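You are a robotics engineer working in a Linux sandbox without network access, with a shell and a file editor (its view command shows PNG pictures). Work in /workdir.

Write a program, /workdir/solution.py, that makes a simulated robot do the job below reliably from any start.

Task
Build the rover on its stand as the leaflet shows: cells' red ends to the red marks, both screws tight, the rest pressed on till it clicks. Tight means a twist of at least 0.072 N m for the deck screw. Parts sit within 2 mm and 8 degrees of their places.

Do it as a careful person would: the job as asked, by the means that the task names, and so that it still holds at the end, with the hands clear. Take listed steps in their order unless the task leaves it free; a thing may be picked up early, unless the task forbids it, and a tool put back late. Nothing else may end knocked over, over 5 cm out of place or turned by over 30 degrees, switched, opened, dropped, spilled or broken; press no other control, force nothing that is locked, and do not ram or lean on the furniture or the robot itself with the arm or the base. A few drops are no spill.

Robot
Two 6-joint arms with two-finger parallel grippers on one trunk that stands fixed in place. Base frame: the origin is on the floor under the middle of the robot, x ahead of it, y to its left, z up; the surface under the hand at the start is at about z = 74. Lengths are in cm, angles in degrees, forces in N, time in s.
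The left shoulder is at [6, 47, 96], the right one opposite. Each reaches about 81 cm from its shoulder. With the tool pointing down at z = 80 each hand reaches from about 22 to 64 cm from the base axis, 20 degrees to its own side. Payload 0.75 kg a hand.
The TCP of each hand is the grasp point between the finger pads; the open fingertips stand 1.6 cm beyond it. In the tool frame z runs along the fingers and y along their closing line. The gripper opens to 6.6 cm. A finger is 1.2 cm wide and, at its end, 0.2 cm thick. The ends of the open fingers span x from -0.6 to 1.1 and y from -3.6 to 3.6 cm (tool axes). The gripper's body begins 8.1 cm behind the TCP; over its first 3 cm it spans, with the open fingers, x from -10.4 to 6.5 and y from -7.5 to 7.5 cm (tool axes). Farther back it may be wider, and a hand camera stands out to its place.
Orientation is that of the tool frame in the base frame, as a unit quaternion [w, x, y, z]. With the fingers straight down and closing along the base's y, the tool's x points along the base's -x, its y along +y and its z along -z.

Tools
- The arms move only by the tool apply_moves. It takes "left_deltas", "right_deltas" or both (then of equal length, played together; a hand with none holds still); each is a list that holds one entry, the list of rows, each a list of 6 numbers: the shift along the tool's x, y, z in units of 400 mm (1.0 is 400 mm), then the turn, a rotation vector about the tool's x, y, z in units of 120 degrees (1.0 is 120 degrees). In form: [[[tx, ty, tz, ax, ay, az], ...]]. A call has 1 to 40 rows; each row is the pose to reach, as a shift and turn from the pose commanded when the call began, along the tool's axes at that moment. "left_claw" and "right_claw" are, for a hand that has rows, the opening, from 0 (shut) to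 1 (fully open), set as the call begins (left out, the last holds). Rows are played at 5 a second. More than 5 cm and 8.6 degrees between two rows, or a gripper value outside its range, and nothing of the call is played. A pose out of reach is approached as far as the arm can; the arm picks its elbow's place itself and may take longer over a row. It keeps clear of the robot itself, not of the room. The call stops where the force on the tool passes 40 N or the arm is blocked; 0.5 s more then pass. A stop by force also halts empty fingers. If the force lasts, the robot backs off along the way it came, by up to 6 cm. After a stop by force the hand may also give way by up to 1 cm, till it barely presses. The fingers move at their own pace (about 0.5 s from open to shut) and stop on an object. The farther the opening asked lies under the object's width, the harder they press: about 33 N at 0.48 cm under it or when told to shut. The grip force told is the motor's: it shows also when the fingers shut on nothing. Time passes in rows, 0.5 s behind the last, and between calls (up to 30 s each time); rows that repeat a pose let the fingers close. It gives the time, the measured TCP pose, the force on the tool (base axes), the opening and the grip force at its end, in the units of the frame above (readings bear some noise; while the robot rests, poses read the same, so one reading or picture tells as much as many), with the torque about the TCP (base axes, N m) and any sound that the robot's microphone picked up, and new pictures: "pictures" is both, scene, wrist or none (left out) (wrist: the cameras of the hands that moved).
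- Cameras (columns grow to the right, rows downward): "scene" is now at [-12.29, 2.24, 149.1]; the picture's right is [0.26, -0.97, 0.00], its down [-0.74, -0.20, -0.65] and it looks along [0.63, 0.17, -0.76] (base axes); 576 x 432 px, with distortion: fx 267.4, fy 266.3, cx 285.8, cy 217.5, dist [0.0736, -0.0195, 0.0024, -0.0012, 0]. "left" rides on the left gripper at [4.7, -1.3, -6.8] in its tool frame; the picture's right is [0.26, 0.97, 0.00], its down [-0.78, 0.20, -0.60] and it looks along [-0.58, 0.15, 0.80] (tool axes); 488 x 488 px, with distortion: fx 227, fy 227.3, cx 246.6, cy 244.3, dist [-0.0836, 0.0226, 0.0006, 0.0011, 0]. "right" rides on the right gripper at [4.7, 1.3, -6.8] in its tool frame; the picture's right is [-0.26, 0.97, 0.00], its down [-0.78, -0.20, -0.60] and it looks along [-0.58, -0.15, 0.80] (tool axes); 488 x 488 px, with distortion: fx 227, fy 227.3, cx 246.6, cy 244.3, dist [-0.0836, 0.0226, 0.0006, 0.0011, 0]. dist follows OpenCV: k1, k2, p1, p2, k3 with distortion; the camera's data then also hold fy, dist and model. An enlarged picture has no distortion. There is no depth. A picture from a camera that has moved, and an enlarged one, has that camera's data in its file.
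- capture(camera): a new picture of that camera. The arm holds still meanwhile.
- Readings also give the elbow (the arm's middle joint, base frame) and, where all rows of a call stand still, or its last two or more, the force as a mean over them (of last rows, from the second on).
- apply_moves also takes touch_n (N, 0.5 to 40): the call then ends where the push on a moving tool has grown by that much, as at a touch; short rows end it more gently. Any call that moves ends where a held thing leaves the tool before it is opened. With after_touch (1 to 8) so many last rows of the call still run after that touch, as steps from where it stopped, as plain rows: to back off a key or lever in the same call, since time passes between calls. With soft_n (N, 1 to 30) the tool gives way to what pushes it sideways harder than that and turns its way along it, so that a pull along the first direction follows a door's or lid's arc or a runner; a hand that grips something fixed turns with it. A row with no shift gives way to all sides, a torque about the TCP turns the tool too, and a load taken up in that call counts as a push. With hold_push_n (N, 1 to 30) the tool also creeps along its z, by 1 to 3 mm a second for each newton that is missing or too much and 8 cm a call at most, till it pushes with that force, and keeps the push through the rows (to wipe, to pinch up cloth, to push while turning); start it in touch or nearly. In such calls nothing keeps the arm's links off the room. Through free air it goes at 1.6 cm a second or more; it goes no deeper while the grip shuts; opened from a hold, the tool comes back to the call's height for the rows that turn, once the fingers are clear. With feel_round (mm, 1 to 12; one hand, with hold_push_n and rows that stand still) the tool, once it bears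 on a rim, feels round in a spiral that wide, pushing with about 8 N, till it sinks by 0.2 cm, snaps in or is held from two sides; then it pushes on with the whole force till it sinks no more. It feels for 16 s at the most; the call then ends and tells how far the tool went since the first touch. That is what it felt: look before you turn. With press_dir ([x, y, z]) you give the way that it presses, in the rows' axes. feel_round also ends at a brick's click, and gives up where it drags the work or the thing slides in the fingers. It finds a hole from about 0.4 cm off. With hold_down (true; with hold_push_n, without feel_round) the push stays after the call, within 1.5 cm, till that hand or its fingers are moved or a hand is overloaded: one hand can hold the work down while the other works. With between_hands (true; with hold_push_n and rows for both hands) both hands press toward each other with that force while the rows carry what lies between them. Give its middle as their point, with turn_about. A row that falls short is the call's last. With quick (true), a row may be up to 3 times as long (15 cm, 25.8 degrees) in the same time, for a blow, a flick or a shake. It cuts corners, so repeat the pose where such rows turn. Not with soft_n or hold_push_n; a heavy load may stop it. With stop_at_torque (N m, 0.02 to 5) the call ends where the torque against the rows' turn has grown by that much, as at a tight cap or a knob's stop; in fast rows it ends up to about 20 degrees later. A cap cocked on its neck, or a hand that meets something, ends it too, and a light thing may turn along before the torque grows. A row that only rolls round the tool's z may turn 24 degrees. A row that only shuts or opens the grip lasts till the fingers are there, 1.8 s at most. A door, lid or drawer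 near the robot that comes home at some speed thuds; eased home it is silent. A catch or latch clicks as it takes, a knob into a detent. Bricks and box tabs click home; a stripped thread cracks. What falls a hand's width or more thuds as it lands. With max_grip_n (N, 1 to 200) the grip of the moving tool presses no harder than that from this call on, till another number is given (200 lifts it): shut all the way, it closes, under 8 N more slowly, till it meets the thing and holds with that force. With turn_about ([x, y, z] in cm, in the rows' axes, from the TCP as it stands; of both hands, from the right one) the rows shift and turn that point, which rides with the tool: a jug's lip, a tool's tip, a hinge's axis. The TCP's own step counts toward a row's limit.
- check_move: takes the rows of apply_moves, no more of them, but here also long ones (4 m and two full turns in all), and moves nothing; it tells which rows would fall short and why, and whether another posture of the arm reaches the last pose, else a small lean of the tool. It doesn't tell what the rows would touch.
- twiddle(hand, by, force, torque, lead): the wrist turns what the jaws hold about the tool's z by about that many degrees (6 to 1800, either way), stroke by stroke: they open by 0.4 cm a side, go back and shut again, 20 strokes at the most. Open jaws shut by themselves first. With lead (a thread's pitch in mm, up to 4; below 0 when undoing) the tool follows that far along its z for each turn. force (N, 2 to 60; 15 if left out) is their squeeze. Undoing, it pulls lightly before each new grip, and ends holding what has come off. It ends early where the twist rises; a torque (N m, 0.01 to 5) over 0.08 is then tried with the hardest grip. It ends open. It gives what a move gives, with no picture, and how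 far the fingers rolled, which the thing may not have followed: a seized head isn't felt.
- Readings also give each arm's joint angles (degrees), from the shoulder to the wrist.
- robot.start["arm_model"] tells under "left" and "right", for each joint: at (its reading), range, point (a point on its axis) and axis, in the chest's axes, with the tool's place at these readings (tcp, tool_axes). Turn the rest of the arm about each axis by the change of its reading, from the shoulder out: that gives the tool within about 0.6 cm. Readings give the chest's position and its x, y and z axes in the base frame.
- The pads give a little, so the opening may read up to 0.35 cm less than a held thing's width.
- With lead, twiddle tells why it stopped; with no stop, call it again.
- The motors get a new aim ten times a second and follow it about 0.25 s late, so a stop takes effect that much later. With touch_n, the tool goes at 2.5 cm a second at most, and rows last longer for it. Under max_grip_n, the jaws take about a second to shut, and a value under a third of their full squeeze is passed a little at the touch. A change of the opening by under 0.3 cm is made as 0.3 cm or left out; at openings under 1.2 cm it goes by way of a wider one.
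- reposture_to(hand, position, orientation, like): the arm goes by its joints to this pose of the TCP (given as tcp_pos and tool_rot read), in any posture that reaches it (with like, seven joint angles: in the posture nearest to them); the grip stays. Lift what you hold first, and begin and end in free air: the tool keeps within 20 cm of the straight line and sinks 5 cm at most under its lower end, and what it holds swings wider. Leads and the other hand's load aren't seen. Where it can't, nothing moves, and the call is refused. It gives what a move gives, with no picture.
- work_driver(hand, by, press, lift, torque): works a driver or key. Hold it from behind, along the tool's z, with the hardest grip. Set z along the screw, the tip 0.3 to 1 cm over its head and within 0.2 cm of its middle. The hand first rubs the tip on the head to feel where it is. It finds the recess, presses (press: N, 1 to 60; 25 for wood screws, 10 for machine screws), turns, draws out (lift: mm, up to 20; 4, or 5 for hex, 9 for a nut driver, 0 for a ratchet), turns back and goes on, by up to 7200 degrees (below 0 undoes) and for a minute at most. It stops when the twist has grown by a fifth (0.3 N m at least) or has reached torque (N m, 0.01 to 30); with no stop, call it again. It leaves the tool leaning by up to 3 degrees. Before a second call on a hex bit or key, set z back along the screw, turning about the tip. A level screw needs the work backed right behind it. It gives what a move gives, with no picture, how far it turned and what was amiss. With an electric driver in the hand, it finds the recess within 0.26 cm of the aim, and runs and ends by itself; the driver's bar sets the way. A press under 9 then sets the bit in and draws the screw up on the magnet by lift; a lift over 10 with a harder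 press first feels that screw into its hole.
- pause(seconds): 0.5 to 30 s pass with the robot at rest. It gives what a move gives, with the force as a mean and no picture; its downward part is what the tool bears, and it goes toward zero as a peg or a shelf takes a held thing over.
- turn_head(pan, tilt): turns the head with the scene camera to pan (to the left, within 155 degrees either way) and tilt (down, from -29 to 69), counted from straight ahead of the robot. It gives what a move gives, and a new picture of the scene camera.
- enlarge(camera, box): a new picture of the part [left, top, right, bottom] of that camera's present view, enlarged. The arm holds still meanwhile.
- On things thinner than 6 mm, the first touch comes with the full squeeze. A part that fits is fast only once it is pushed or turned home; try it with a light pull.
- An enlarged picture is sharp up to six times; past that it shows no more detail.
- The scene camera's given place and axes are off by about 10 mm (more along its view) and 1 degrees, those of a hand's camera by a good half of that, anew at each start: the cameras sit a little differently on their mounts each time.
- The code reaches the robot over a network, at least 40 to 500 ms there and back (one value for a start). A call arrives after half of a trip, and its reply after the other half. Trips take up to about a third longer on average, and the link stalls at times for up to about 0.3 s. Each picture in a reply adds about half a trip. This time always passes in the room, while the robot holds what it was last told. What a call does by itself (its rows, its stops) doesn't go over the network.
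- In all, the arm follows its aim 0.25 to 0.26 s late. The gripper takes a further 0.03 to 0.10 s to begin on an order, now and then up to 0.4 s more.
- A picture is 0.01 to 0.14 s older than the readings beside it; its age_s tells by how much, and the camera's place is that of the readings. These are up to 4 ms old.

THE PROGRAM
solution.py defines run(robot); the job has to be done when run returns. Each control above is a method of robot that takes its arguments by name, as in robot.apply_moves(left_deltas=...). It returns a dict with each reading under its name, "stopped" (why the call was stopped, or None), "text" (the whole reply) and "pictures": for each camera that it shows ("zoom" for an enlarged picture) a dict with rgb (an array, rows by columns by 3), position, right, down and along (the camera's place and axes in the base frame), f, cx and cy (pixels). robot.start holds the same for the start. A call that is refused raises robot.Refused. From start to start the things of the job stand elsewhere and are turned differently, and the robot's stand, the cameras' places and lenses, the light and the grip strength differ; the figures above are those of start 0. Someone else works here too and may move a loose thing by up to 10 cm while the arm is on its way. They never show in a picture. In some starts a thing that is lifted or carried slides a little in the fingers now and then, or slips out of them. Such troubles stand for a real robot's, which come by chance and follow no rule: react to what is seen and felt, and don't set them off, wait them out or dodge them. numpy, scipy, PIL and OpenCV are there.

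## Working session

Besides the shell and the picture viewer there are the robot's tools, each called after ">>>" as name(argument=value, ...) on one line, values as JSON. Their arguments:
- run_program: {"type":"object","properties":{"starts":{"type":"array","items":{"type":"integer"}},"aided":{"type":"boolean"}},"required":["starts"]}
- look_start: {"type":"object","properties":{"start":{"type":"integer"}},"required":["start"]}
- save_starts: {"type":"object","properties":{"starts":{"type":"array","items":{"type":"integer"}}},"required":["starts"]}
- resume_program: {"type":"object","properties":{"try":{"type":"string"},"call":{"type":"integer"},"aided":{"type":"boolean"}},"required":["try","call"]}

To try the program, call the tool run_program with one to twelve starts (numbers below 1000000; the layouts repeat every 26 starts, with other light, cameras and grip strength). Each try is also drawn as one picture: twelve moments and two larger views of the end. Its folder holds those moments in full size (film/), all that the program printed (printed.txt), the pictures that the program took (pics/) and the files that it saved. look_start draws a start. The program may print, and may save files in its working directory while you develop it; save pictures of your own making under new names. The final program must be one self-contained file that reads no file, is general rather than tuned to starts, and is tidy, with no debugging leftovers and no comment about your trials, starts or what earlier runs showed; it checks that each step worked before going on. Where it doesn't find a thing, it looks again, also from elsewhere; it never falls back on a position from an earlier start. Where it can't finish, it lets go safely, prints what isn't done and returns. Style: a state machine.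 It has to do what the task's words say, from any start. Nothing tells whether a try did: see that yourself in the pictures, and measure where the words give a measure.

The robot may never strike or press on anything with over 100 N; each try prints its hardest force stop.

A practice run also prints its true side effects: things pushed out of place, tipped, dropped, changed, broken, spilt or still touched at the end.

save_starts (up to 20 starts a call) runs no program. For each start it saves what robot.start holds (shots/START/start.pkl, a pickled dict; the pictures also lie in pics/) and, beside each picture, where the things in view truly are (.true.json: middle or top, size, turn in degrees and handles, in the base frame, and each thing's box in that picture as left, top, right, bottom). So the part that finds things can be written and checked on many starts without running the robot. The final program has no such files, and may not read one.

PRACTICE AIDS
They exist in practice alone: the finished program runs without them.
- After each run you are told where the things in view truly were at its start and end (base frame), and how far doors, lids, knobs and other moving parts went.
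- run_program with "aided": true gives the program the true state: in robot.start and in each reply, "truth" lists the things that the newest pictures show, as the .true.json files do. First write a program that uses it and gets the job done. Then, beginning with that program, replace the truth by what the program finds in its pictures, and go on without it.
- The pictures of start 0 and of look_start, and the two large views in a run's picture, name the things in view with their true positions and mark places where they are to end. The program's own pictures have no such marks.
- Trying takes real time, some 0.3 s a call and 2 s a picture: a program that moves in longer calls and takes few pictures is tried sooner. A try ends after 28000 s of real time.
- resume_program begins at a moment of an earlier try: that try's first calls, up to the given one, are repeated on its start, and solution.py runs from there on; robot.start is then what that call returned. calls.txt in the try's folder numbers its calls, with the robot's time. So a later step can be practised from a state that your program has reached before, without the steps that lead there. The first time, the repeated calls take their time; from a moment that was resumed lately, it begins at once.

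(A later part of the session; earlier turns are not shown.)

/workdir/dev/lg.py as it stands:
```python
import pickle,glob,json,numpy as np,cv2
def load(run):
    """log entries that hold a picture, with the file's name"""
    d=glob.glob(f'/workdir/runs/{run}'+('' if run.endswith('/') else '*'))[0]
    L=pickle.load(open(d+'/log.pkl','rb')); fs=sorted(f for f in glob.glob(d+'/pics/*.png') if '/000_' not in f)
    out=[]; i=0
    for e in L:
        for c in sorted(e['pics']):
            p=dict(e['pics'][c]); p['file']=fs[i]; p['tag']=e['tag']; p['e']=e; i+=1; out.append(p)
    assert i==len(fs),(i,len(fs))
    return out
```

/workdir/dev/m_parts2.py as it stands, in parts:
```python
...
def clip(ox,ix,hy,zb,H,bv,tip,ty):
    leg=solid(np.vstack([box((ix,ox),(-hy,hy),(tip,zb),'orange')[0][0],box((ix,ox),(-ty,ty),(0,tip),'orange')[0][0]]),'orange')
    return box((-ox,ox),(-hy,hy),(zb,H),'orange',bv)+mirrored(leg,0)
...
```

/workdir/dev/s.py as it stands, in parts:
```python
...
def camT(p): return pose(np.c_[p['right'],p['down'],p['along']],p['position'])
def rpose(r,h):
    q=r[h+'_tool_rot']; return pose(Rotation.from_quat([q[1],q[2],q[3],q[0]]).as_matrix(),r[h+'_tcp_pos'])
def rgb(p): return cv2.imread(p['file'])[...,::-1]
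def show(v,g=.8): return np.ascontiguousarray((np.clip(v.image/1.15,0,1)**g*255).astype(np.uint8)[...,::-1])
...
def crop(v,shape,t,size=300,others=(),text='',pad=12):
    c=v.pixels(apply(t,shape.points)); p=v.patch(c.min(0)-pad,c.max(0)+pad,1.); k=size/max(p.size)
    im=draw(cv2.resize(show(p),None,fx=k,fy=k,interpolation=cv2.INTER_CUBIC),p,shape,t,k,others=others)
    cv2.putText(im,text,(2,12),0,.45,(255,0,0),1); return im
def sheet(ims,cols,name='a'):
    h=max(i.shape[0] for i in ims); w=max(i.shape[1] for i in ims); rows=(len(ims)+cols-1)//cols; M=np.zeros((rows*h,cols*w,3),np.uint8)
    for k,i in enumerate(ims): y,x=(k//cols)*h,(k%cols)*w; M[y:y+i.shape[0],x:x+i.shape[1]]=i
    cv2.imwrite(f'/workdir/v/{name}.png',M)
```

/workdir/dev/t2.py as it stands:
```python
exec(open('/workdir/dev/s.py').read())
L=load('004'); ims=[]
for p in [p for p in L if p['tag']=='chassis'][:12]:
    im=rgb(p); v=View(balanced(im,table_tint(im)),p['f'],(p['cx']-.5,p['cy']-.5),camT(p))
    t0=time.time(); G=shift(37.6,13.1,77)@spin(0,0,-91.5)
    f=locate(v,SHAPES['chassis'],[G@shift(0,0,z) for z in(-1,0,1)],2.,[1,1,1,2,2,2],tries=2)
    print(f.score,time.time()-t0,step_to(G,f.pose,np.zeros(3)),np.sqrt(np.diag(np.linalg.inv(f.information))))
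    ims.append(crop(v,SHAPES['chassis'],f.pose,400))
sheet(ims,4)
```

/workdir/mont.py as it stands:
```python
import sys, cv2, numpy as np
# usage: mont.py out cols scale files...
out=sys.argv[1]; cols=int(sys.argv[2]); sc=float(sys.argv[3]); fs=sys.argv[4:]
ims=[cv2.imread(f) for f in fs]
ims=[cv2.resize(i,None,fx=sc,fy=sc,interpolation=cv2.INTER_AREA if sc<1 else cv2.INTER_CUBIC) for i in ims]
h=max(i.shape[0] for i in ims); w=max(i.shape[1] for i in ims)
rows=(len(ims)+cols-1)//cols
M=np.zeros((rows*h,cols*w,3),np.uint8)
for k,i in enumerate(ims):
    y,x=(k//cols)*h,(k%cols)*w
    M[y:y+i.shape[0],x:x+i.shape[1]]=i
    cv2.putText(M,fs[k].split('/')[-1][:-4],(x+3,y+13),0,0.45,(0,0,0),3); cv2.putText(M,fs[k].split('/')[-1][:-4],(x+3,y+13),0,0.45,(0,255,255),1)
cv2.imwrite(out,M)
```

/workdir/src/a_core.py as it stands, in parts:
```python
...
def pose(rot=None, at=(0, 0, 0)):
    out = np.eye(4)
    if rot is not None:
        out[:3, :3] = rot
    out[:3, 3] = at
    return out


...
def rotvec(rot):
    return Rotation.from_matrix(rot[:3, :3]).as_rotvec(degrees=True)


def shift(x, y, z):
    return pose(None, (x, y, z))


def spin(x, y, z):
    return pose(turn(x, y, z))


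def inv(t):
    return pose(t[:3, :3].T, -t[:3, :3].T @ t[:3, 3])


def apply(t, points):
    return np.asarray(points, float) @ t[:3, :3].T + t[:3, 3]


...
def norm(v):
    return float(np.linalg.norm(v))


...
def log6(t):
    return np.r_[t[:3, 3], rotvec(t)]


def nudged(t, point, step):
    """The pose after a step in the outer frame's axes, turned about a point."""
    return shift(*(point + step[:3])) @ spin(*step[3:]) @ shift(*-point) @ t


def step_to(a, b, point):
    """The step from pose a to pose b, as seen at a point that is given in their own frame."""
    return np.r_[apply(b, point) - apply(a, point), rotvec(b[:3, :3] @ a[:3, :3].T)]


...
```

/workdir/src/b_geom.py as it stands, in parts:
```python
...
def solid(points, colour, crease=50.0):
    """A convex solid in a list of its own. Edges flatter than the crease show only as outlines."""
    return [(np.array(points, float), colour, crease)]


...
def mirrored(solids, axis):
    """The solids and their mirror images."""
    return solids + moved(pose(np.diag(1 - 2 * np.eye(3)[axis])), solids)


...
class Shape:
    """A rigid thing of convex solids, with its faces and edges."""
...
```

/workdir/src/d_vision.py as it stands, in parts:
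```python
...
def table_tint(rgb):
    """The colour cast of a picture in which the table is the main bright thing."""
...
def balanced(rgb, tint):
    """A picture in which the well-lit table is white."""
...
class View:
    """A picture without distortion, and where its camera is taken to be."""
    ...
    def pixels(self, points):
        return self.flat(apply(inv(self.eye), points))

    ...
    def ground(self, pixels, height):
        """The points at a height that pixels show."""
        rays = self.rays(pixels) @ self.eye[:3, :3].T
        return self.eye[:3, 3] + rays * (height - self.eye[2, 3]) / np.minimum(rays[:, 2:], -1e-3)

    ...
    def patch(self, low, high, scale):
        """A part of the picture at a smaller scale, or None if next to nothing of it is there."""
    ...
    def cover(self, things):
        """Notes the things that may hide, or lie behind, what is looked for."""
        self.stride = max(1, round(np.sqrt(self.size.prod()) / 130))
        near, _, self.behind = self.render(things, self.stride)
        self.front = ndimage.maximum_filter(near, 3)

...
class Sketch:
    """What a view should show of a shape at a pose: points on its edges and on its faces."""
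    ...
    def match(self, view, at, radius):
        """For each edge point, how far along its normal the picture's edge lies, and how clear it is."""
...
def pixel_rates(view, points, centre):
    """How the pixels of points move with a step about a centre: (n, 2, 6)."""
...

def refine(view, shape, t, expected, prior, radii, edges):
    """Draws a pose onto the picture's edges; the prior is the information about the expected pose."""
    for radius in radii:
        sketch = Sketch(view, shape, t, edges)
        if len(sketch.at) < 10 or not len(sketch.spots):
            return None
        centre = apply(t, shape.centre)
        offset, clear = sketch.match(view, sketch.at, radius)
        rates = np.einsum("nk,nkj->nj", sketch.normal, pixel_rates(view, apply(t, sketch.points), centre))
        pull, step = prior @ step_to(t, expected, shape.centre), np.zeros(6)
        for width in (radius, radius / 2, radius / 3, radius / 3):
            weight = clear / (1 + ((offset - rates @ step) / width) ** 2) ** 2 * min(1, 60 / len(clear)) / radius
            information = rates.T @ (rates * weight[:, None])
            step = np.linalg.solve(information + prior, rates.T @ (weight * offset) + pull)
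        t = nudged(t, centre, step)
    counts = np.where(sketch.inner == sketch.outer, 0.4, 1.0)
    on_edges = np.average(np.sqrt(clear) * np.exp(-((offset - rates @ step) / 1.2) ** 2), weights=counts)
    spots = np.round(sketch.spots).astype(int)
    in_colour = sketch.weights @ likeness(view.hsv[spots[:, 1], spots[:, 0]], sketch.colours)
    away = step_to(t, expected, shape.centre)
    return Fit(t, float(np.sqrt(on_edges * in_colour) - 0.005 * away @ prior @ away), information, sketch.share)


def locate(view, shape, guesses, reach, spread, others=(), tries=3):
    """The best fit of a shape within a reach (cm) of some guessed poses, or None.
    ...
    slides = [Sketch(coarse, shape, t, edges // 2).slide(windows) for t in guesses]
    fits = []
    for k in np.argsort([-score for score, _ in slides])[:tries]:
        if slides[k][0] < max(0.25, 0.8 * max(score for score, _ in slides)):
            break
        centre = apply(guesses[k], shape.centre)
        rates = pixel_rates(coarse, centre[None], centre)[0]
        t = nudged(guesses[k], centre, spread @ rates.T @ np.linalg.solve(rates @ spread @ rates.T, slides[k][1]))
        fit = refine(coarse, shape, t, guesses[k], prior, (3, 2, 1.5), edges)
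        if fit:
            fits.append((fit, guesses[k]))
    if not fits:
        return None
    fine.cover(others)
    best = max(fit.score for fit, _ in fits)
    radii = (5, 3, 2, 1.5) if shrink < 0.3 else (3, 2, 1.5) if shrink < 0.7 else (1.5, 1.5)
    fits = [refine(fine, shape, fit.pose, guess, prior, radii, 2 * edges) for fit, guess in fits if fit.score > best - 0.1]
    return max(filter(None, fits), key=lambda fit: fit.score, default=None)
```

View /workdir/v/a.png

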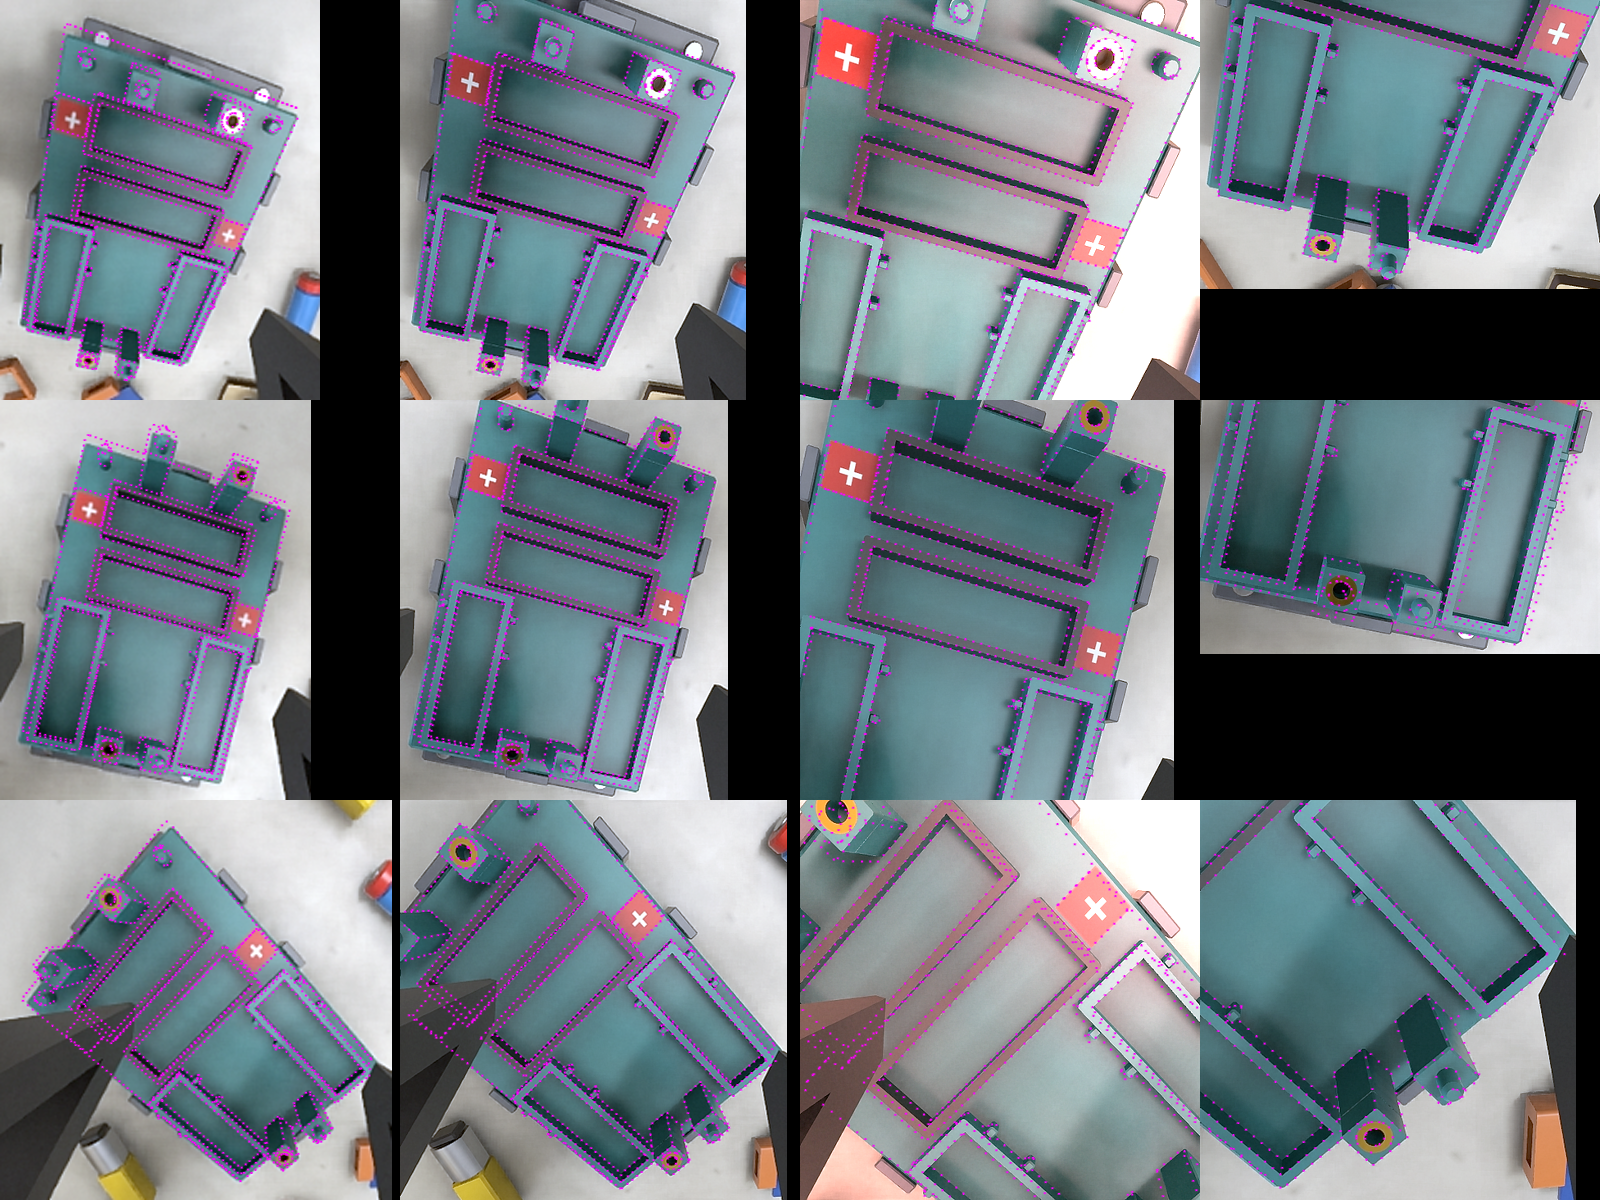

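```bash
cd /workdir; python3 - <<'EOF'
p='/workdir/src/d_vision.py'; s=open(p).read()
old=s[s.index("def refine("):s.index("    counts = np.where(sketch.inner")]
new='''def refine(view, shape, t, expected, prior, radii, edges):
    """Draws a pose onto the picture's edges; the prior is the information about the expected pose."""
    for radius in radii:
        sketch = Sketch(view, shape, t, edges)
        if len(sketch.at) < 10 or not len(sketch.spots):
            return None
        for _ in range(4):
            centre, points = apply(t, shape.centre), apply(t, sketch.points)
            offset, clear = sketch.match(view, view.pixels(points), radius)
            rates = np.einsum("nk,nkj->nj", sketch.normal, pixel_rates(view, points, centre))
            pull, step = prior @ step_to(t, expected, shape.centre), np.zeros(6)
            for width in (radius, radius / 1.5, radius / 2, radius / 2):
                weight = clear / (1 + ((offset - rates @ step) / width) ** 2) ** 2 * 3 / radius
                information = rates.T @ (rates * weight[:, None])
                step = np.linalg.solve(information + prior, rates.T @ (weight * offset) + pull)
            t = nudged(t, centre, step)
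            if np.std(rates @ step) < 0.06:
                break
'''
s=s.replace(old,new).replace("information, sketch.share)","information / 10, sketch.share)")
s=s.replace("radii = (5, 3, 2, 1.5) if shrink < 0.3 else (3, 2, 1.5) if shrink < 0.7 else (1.5, 1.5)","radii = (5, 3, 1.5) if shrink < 0.4 else (3, 1.5) if shrink < 0.8 else (1.5,)")
s=s.replace("prior, (3, 2, 1.5), edges)","prior, (3, 1.5), edges)")
open(p,'w').write(s)
p='/workdir/dev/t2.py'; s=open(p).read()
s=s.replace("table_tint(im)","table_tint(cv2.imread('/workdir/runs/004_start0/pics/000_left.png')[...,::-1])")
open(p,'w').write(s)
EOF
python3 dev/t2.py
cat > dev/bundle.py <<'EOF'
# model fitting on top of the runtime vision: parameters + poses
def bundle(fn,par,free,views,Ts,Rs=(8,6,4,3,2,2,1.5,1.5),prior=(1,2),others=None,pprior=.1,args=None,group=None,edges=500):
    par=dict(par); p0=dict(par); nf=len(free); group=list(range(len(views))) if group is None else group
    T0=[T.copy() for T in Ts]; Ts=list(Ts); nv=len(Ts); args=args or [()]*len(views)
    for j,v in enumerate(views): v.cover(others(j) if others else [])
    for R in Rs:
        cache={}; data=[]
        for j,v in enumerate(views):
            a=args[j]; gi=group[j]; T=Ts[gi]
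            if a not in cache:
                sh=Shape(fn(*a,**par)); dP=[(np.vstack([s[0] for s in fn(*a,**dict(par,**{k:par[k]+1e-3}))])-sh.points)/1e-3 for k in free]; cache[a]=sh,dP
            sh,dP=cache[a]; sk=Sketch(v,sh,T,edges)
            if len(sk.at)<5: continue
            A,B=sh.points[sh.ends[:,0]],sh.points[sh.ends[:,1]]; d=B-A
            tt=np.clip(((sk.points[:,None]-A)*d).sum(2)/(d*d).sum(1),0,1); e=np.linalg.norm(A+d*tt[...,None]-sk.points[:,None],axis=2).argmin(1); tt=tt[np.arange(len(e)),e][:,None]
            off,w=sk.match(v,sk.at,R); r=np.einsum('nk,nkj->nj',sk.normal,pixel_rates(v,apply(T,sk.points),T[:3,3]))
            J=np.zeros((len(e),nf+6*nv)); J[:,nf+6*gi:nf+6*gi+6]=r
            for i,D in enumerate(dP): J[:,i]=(((D[sh.ends[e,0]]*(1-tt)+D[sh.ends[e,1]]*tt)@T[:3,:3].T)*r[:,:3]).sum(1)
            data.append((J,off,w))
        J,off,w=[np.concatenate(x) for x in zip(*data)]
        pw=np.r_[np.full(nf,1/pprior**2),np.tile(np.repeat([1/prior[0]**2,1/prior[1]**2],3),nv)]
        x0=np.r_[[p0[k]-par[k] for k in free],np.concatenate([step_to(b,a,np.zeros(3)) for a,b in zip(T0,Ts)])]; x=np.zeros(len(pw))
        for it in range(6):
            r=off-J@x; W=w/(1+(r/(R/(1 if it<1 else 2.5)))**2)**2*.5
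            H=J.T@(J*W[:,None])+np.diag(pw); x=np.linalg.solve(H,J.T@(W*off)+pw*x0)
        for i,k in enumerate(free): par[k]+=x[i]
        for j in range(nv): Ts[j]=nudged(Ts[j],Ts[j][:3,3],x[nf+6*j:nf+6*j+6])
    sd=np.sqrt(np.diag(np.linalg.inv(H)))
    print('inl',[round(float(((abs(o)<1)&(w>0)).mean()),2) for _,o,w in data],'rms',round(float(np.sqrt((W*r*r).sum()/W.sum())),2))
    print(', '.join(f'{k}={par[k]:.3f}' +('?' if sd[i]>.03 else '') for i,k in enumerate(free)))
    return par,Ts
def mkview(p,cam=None):
    im=rgb(p); cam=cam or p['e']['cam']; d=p['file'].rsplit('/',1)[0]
    return View(balanced(im,table_tint(cv2.imread(f'{d}/000_{cam}.png')[...,::-1])),p['f'],(p['cx']-.5,p['cy']-.5),camT(p))
EOF
echo "exec(open('/workdir/dev/bundle.py').read())" >> dev/s.py
python3 - <<'EOF'
exec(open('/workdir/dev/s.py').read())
ims=[]
for s in (1,2,3,4,6,7):
    for p in load(f'008_start{s}/'):
        if p['tag']=='ownz':
            v=mkview(p); h=p['e']['cam']; T=rpose(p['e']['read'],h); M=inv(T)@v.eye
            print(s,h,M[:3,3],rotvec(M),p['f'],p['e']['read'][h+'_gripper_width'])
            ims.append(cv2.resize(show(v,.6),None,fx=.55,fy=.55))
sheet(ims,6)
EOF
```

```text
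0.788293276442998 0.1439201831817627 [ 0.43 -0.07 -1.12 -1.52 -1.17 -0.34] [0.01 0.01 0.04 0.32 0.35 0.1 ]
0.8374064010295632 0.18596386909484863 [ 0.26 -0.12 -0.84 -1.41 -0.9  -0.2 ] [0.   0.01 0.02 0.13 0.13 0.04]
0.8234351446124095 0.1474609375 [ 0.25 -0.12 -0.82 -1.47 -0.83 -0.21] [0.   0.   0.01 0.09 0.09 0.03]
0.8627775905420729 0.1068577766418457 [ 0.25 -0.12 -0.82 -1.46 -0.82 -0.2 ] [0.01 0.01 0.02 0.14 0.15 0.07]
0.8206851857157978 0.14655470848083496 [-0.04  0.   -1.59 -0.87 -3.4   0.27] [0.02 0.01 0.04 0.37 0.35 0.1 ]
0.8833921233568539 0.2080857753753662 [-0.04 -0.05 -1.27 -2.03 -0.84  0.63] [0.01 0.01 0.01 0.15 0.16 0.04]
0.8515545058680833 0.1355879306793213 [-0.04 -0.05 -1.26 -2.04 -1.02  0.61] [0.01 0.01 0.02 0.13 0.13 0.04]
0.551349622332335 0.13111114501953125 [ 0.01 -0.   -0.41 -2.63  2.09  0.29] [0.01 0.01 0.03 0.24 0.33 0.1 ]
0.7216537700793786 0.1438744068145752 [-0.27 -0.19 -1.27 -2.07 -2.31  0.09] [0.01 0.01 0.03 0.3  0.35 0.11]
0.8299675632620038 0.15797114372253418 [-0.39 -0.1  -0.94 -1.46 -0.57 -0.23] [0.01 0.01 0.01 0.14 0.17 0.05]
0.8392670317469823 0.12317299842834473 [-0.4  -0.11 -0.94 -1.46 -0.46 -0.24] [0.   0.   0.01 0.12 0.15 0.04]
0.8799765129063205 0.09889602661132812 [-0.39 -0.1  -0.95 -1.49 -0.66 -0.24] [0.01 0.01 0.03 0.14 0.22 0.09]
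1 left [ 4.76 -1.18 -6.82] [-31.2  -24.05  72.38] 251.1 6.6
1 right [ 4.8   1.17 -6.8 ] [-25.68 -33.39 100.82] 251.0 6.6
2 left [ 4.83 -1.28 -6.79] [-31.23 -23.99  72.41] 251.0 6.59
2 right [ 4.72  1.29 -6.8 ] [-25.63 -33.35 100.86] 251.6 6.59
3 left [ 4.78 -1.22 -6.85] [-31.32 -24.23  72.33] 251.0 6.59
3 right [ 4.91  1.21 -6.78] [-25.86 -33.35 100.84] 251.0 6.59
4 left [ 4.72 -1.23 -6.81] [-31.23 -24.14  72.31] 251.5 6.59
4 right [ 4.93  1.23 -6.83] [-25.79 -33.52 100.75] 251.0 6.59
6 left [ 4.79 -1.18 -6.83] [-31.24 -24.15  72.25] 251.1 6.61
6 right [ 4.92  1.2  -6.77] [-25.68 -33.45 100.86] 251.6 6.61
7 left [ 4.72 -1.25 -6.82] [-31.12 -23.97  72.3 ] 251.0 6.6
7 right [ 4.89  1.24 -6.78] [-25.66 -33.41 100.71] 251.0 6.6
```

View /workdir/v/a.png

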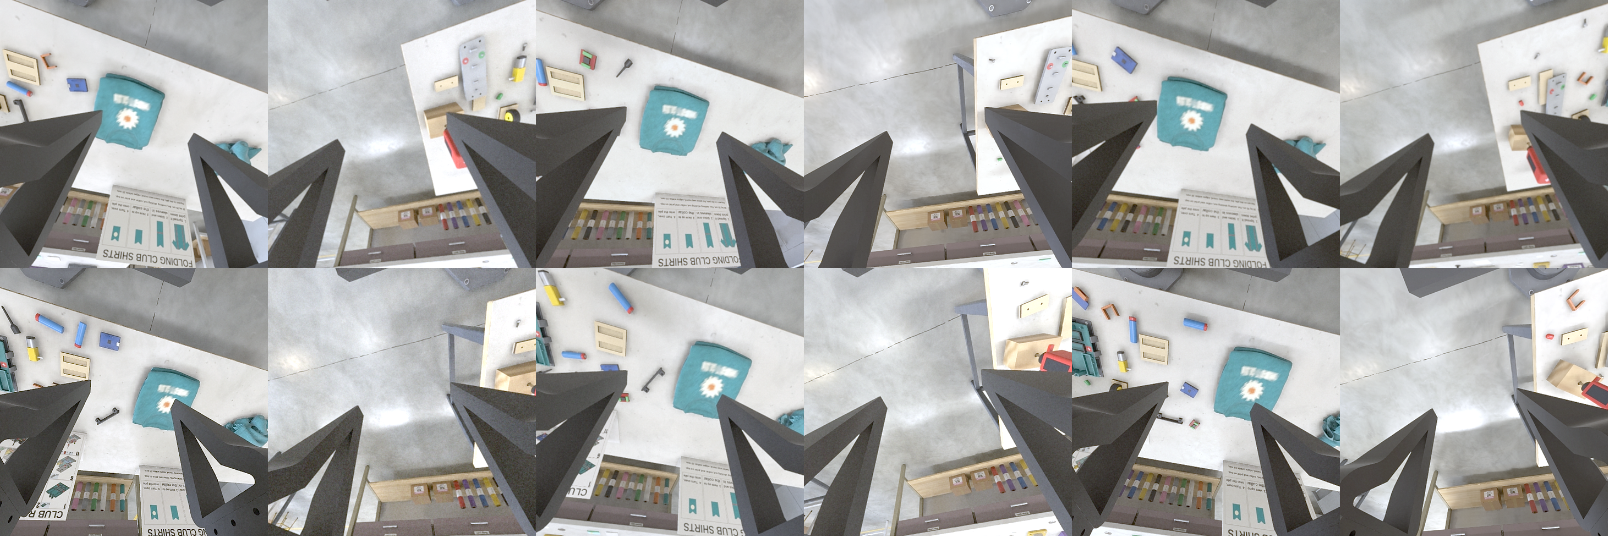

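```bash
cd /workdir; cat > dev/m_finger2.py <<'EOF'
exec(open('/workdir/dev/s.py').read())
def fingers(w,gap,xa,xb,zt,tt,sa,sb,si,so,oa,ob,ta,tb,L=4.2):
    w=w/2+gap
    pts=[(xa,w,zt),(xb,w,zt),(xa+ta,w+tt,zt),(xb-tb,w+tt,zt)]+[(x,w+si*L,zt-L) for x in(xa-sa*L,xb+sb*L)]+[(x,w+tt+so*L,zt-L) for x in(xa+ta-oa*L,xb-tb+ob*L)]
    return mirrored(solid(pts,'black',30),1)
def base(w): return Shape(mirrored(box((-2.8,2.2),(w/2-.1,w/2+2.6),(-8,-2.3),'black'),1))
par=dict(gap=0,xa=-.5,xb=.51,zt=1.6,tt=.17,sa=.4,sb=.245,si=.11,so=.47,oa=.3,ob=.2,ta=0.01,tb=0.01)
L=load('007'); F=[p for p in L if p['tag']=='finger']; O=[p for p in L if p['tag']=='own']
for s in (1,2,3,4,6,7,8,9,11,12): O+=[p for p in load(f'008_start{s}/') if p['tag']=='ownz']
V=[mkview(p) for p in F+O]; hs=['right']*len(F)+[p['e']['cam'] for p in O]
ws=[p['e']['read'][h+'_gripper_width'] for p,h in zip(F+O,hs)]; T0=[rpose(p['e']['read'],h) for p,h in zip(F+O,hs)]
Ts=[]
for v,w,T in zip(V,ws,T0):
    sh=Shape(fingers(w,**par))
    f=locate(v,sh,[T@shift(0,0,z)@spin(0,0,a) for z in(-.5,0,.5) for a in (-2,0,2)],1.5,[.6,.6,.6,1.5,1.5,1.5],[])
    Ts.append(f.pose if f else T); print(round(f.score,2) if f else None,end=' ')
print()
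group=list(range(7))+[7]*4+list(range(8,28)); G=Ts[:8]+Ts[11:]; G0=T0[:8]+T0[11:]
for v in V[8:11]: v.eye=V[7].eye
free=[k for k in par if k not in('zt','xa')]
for Rs in((8,6,4,3,2,2),(3,2,1.5,1.5)):
    par,G=bundle(fingers,par,free,V,G,Rs,args=[(round(w,1),) for w in ws],group=group,others=lambda j:[(base(ws[j]),G[group[j]])],prior=(.5,1.),pprior=.1,edges=150)
D=np.array([log6(inv(a)@b) for a,b in zip(G0,G)]); print(D); print(D[7:].mean(0),D[7:].std(0))
pickle.dump(par,open('/workdir/dev/finger.pkl','wb'))
sheet([crop(V[j],Shape(fingers(ws[j],**par)),G[group[j]],520,[(base(ws[j]),G[group[j]])]) for j in(0,1,5,7,8,9,10,13,14)],3)
EOF
python3 dev/m_finger2.py
```

```text
0.79 0.63 0.79 0.74 0.76 0.64 0.39 0.75 0.71 0.72 0.57 0.69 0.64 0.73 0.71 0.72 0.71 0.73 0.78 0.71 0.65 0.7 0.7 0.77 0.79 0.73 0.73 0.7 0.74 0.74 0.74 
inl [0.93, 0.99, 0.94, 0.92, 0.93, 0.88, 0.95, 0.98, 0.99, 0.97, 0.26, 0.96, 0.7, 0.92, 0.97, 0.88, 0.94, 0.98, 0.93, 0.9, 0.77, 0.89, 0.76, 0.9, 0.99, 0.94, 0.96, 0.95, 0.94, 0.9, 0.97] rms 0.18
gap=-0.005, xb=0.508, tt=0.141, sa=0.361, sb=0.192, si=0.103, so=0.449, oa=0.371, ob=0.204, ta=-0.019, tb=0.011
inl [0.93, 0.99, 0.93, 0.91, 0.92, 0.99, 0.97, 0.98, 0.99, 0.97, 0.53, 0.95, 0.74, 0.91, 0.97, 0.87, 0.94, 0.98, 0.93, 0.89, 0.81, 0.93, 0.74, 0.91, 0.98, 0.95, 0.96, 0.96, 0.93, 0.9, 0.96] rms 0.14
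gap=-0.006, xb=0.503, tt=0.143, sa=0.361, sb=0.191, si=0.103, so=0.448, oa=0.373, ob=0.203, ta=-0.012, tb=0.010
[[  1.16   0.61  -1.05   0.86   0.71  -3.01]
 [  0.26   1.08  -1.03  -0.52   1.41  -3.63]
 [  1.05   0.82  -1.01   0.34   1.64  -3.04]
 [  1.14   0.59  -1.04   0.93   0.71  -3.04]
 [  1.14   0.58  -1.04   0.75   0.83  -3.02]
 [  0.61   1.04  -1.01  -0.28   1.67  -3.5 ]
 [  0.29   0.46  -1.24  -3.12  -2.03 -11.77]
 [ -0.02  -0.24   0.65  -0.17   0.09   0.41]
 [  0.12   0.69   0.2   -0.41   0.38   0.11]
 [  0.4   -0.37  -0.49   1.64   0.28   1.66]
 [  0.42   0.02  -0.03  -0.16  -0.19   0.7 ]
 [  0.46  -0.02  -0.06  -0.28   0.62   0.11]
 [  0.35  -0.54   0.35  -0.1   -0.23  -0.32]
 [  0.1   -0.34   0.08  -0.6    0.14  -0.82]
 [ -0.52   0.02   1.12   1.03  -0.32  -0.41]
 [ -0.07   0.1    0.12  -0.32   0.53  -0.97]
 [  0.6   -0.03   0.3    0.71  -0.24   0.09]
 [  0.81  -0.59   0.57  -0.79   1.    -2.13]
 [ -0.33   0.5    0.6    0.31  -0.26  -0.08]
 [ -0.58   0.16   0.09   0.94   0.22   2.02]
 [  0.26  -0.43   0.23   0.37  -0.14  -0.11]
 [  0.01  -0.19  -0.08   0.55   0.11  -0.42]
 [  0.65  -0.03  -0.11   0.66   0.33   0.08]
 [  0.21  -0.12  -0.39   0.05  -0.32   0.11]
 [  0.32   0.53  -0.25   0.7   -0.28   0.49]
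 [  0.74   0.64  -0.26  -0.38   0.07   0.09]
 [  0.32  -0.25   0.25   0.82  -0.26   0.  ]
 [  0.04  -0.02   0.07   0.02  -0.62  -0.32]]
[ 0.2  -0.02  0.14  0.22  0.04  0.01] [0.37 0.36 0.37 0.61 0.38 0.83]
```

View /workdir/v/a.png

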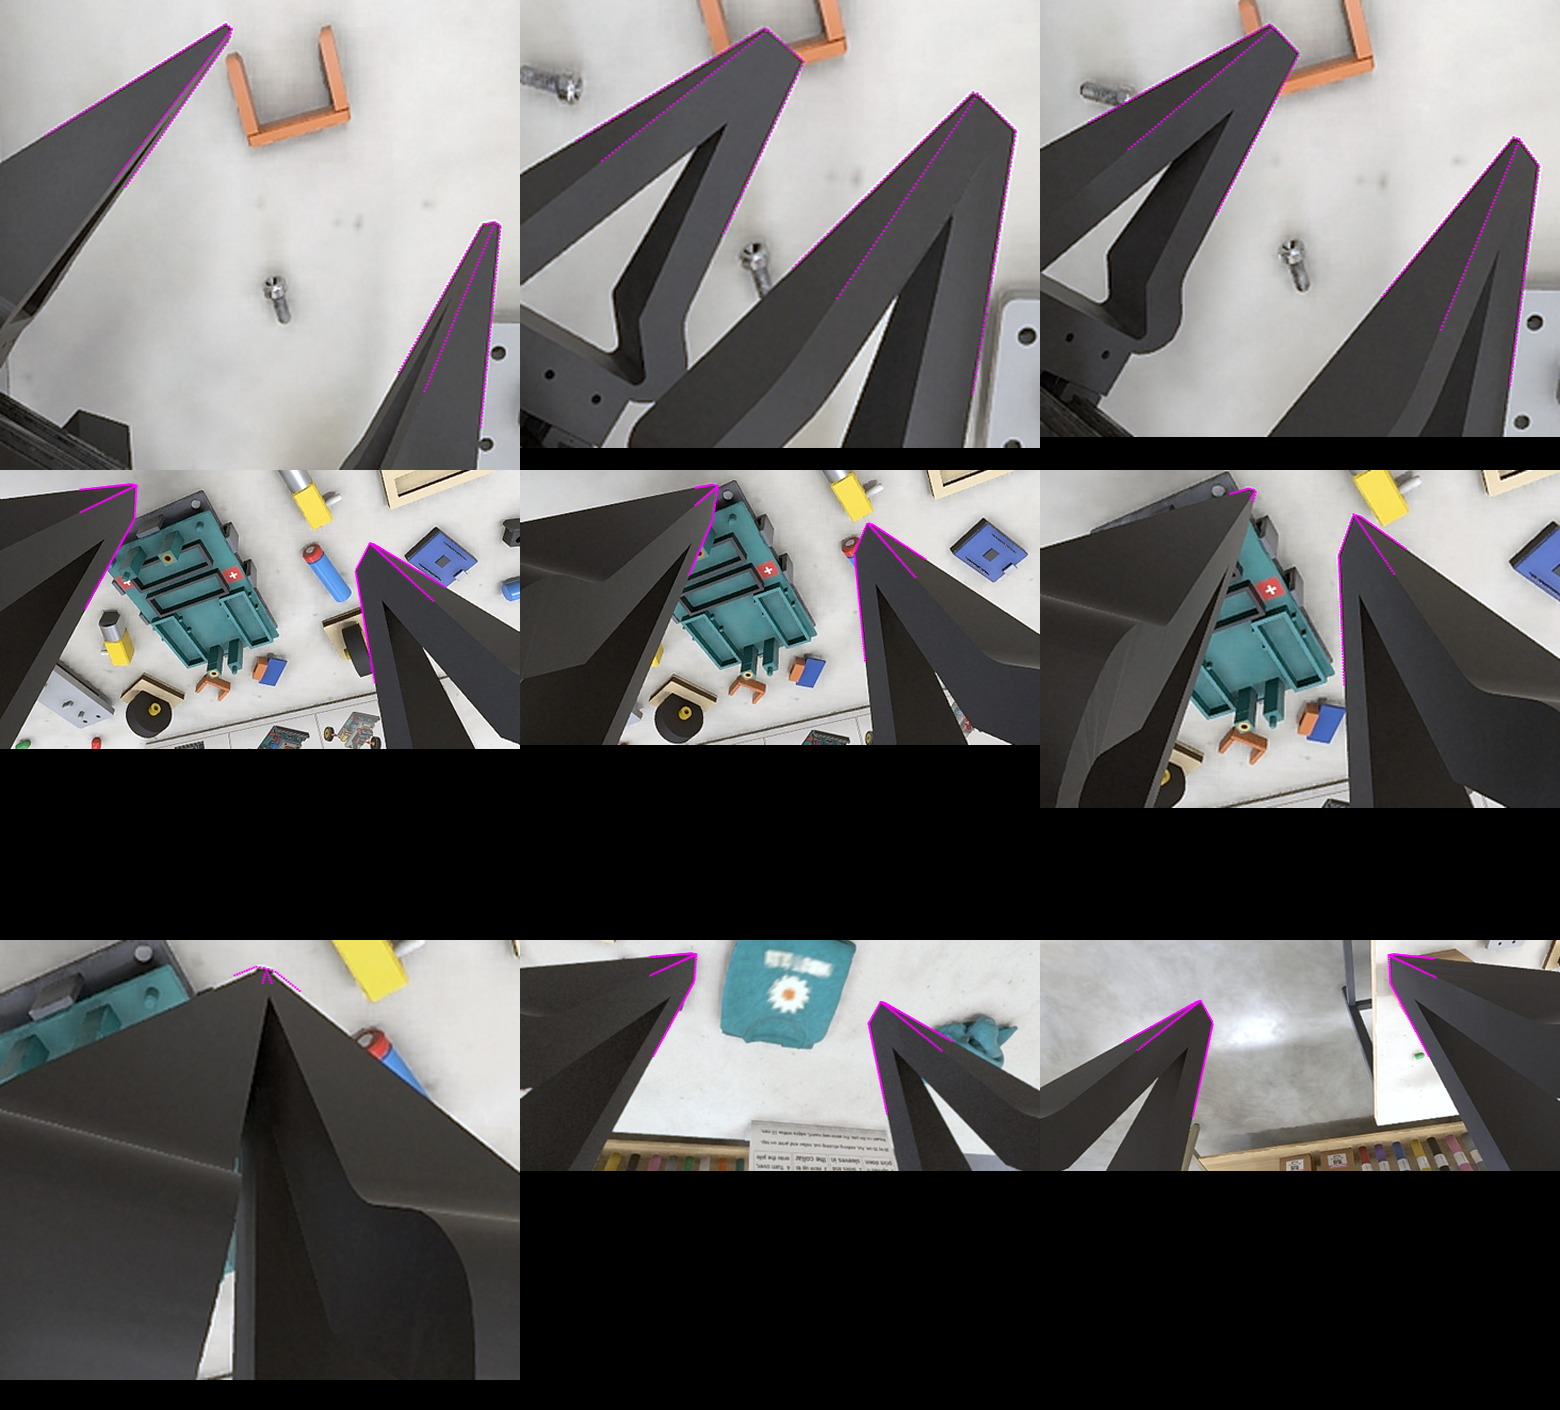

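```bash
cd /workdir; cat >> dev/s.py <<'EOF'
def mosaic(run,k=1.):
    L=[p for p in load(run) if p['tag']=='tile']; p=L[0]; f=1200*k; W,H=int(2400*k),int(900*k); c=np.array([W/2,H*.55]); out=np.zeros((H,W,3),np.float32)
    eye=camT(p); u,v=np.meshgrid(np.arange(W)-c[0],np.arange(H)-c[1])
    for p in L:
        m=(np.dstack([u,v])/f*p['f']+[p['cx']-.5,p['cy']-.5]).astype(np.float32)
        im=rgb(p); ok=((m>1)&(m<np.array(im.shape[1::-1])-2)).all(2)
        out[ok]=cv2.remap(im,m,None,cv2.INTER_CUBIC)[ok]
    V=View(out,f,c,eye); lo,hi=V.pixels([[62,30,74],[32,-15,74]]).astype(int); mid=out[lo[1]:hi[1],lo[0]:hi[0]]
    tint=table_tint(mid); b=balanced(mid,tint); V.image=out/np.float32(mid.mean((0,1))/b.mean((0,1)))
    return V
EOF
python3 - <<'EOF'
exec(open('/workdir/dev/s.py').read())
ims=[]
for s,P in((2,(54,-29,86)),(7,(50,-23,86)),(1,(50,-41,86)),(6,(48,-25,86))):
    V=mosaic(f'008_start{s}/'); c=V.pixels(P); p=V.patch(c-[130,170],c+[130,170],1); ims.append(cv2.resize(show(p),None,fx=1.5,fy=1.5,interpolation=cv2.INTER_CUBIC))
for p in load('006'):
    if p['tag']=='stand': ims.append(show(mkview(p),.6)[:,50:440])
ims.append(show(mkview([p for p in load('006') if p['tag']=='wheel'][0]),.6)[:,50:440])
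sheet(ims,4)
EOF
```

```text
(no output)
```

View /workdir/v/a.png

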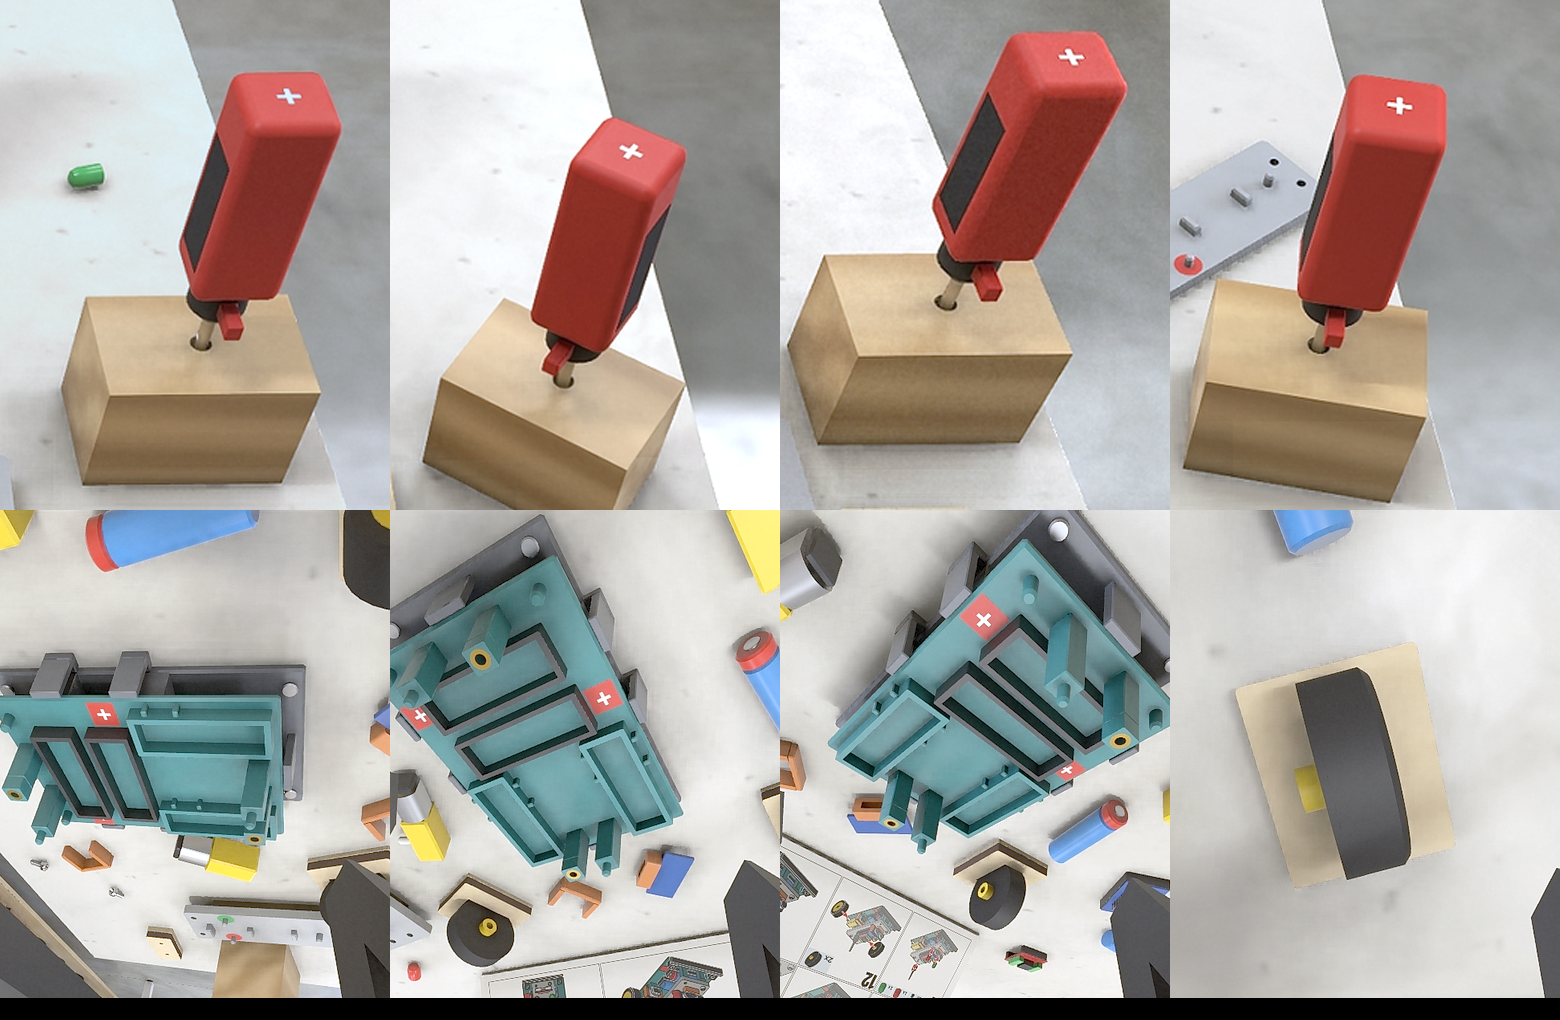

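```bash
cd /workdir; python3 - <<'EOF'
exec(open('/workdir/dev/s.py').read())
V=mosaic('008_start2/'); c=V.pixels((54,-29,86)); o=(c-[130,170]).astype(int)
def px(*a): return np.array(a).reshape(-1,2)/1.5+o
A=V.ground(px(84,484,292,484),74); print(A)
for z in (80,81,82,83): print(z,V.ground(px(108,393,320,393,86,297,289,295,201,343),z).round(1).tolist())
for z in (88,90,92,94,96,98,100,102,104): print(z,V.ground(px(288,96,232,72,325,70,340,135,243,140,232,326,216,303),z).round(1)[:,:2].tolist())
ims=[]
for s in (2,9):
    V=mosaic(f'008_start{s}/'); c=V.pixels((66,5,80)); p=V.patch(c-[400,260],c+[400,160],1); ims.append(show(p))
    if s==2: o=(c-[400,260]).astype(int); W=V
sheet(ims,2)
pickle.dump((o,),open('/tmp/o.pkl','wb'))
EOF
python3 mont.py v/b.png 3 1 shots/9/pics/000_scene.png shots/5/pics/000_scene.png shots/10/pics/000_scene.png
```

```text
[[ 48.99 -25.01  74.  ]
 [ 48.99 -36.18  74.  ]]
80 [[50.1, -25.2, 80.0], [50.1, -36.1, 80.0], [57.1, -25.2, 80.0], [57.2, -36.1, 80.0], [53.7, -30.7, 80.0]]
81 [[49.2, -24.8, 81.0], [49.2, -35.6, 81.0], [56.1, -24.8, 81.0], [56.2, -35.6, 81.0], [52.7, -30.2, 81.0]]
82 [[48.3, -24.5, 82.0], [48.3, -35.1, 82.0], [55.1, -24.5, 82.0], [55.2, -35.1, 82.0], [51.8, -29.8, 82.0]]
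83 [[47.4, -24.1, 83.0], [47.4, -34.5, 83.0], [54.1, -24.1, 83.0], [54.2, -34.6, 83.0], [50.8, -29.4, 83.0]]
88 [[63.9, -35.3], [65.9, -32.7], [66.1, -37.8], [60.8, -37.2], [60.4, -32.2], [47.1, -28.8], [48.6, -28.4]]
90 [[61.4, -34.1], [63.4, -31.7], [63.5, -36.5], [58.4, -36.0], [58.0, -31.1], [45.1, -27.8], [46.6, -27.4]]
92 [[58.9, -33.0], [60.8, -30.6], [60.9, -35.3], [56.0, -34.8], [55.6, -30.0], [43.2, -26.9], [44.6, -26.5]]
94 [[56.4, -31.8], [58.2, -29.5], [58.4, -34.0], [53.6, -33.6], [53.2, -29.0], [41.2, -26.0], [42.6, -25.6]]
96 [[53.9, -30.6], [55.6, -28.4], [55.8, -32.8], [51.2, -32.3], [50.8, -27.9], [39.3, -25.0], [40.6, -24.6]]
98 [[51.4, -29.5], [53.1, -27.4], [53.2, -31.5], [48.8, -31.1], [48.4, -26.9], [37.3, -24.1], [38.6, -23.7]]
100 [[48.9, -28.3], [50.5, -26.3], [50.6, -30.3], [46.4, -29.9], [46.1, -25.8], [35.4, -23.1], [36.6, -22.8]]
102 [[46.4, -27.2], [47.9, -25.2], [48.1, -29.1], [44.0, -28.7], [43.7, -24.7], [33.4, -22.2], [34.6, -21.8]]
104 [[43.9, -26.0], [45.3, -24.1], [45.5, -27.8], [41.6, -27.4], [41.3, -23.7], [31.5, -21.2], [32.6, -20.9]]
```

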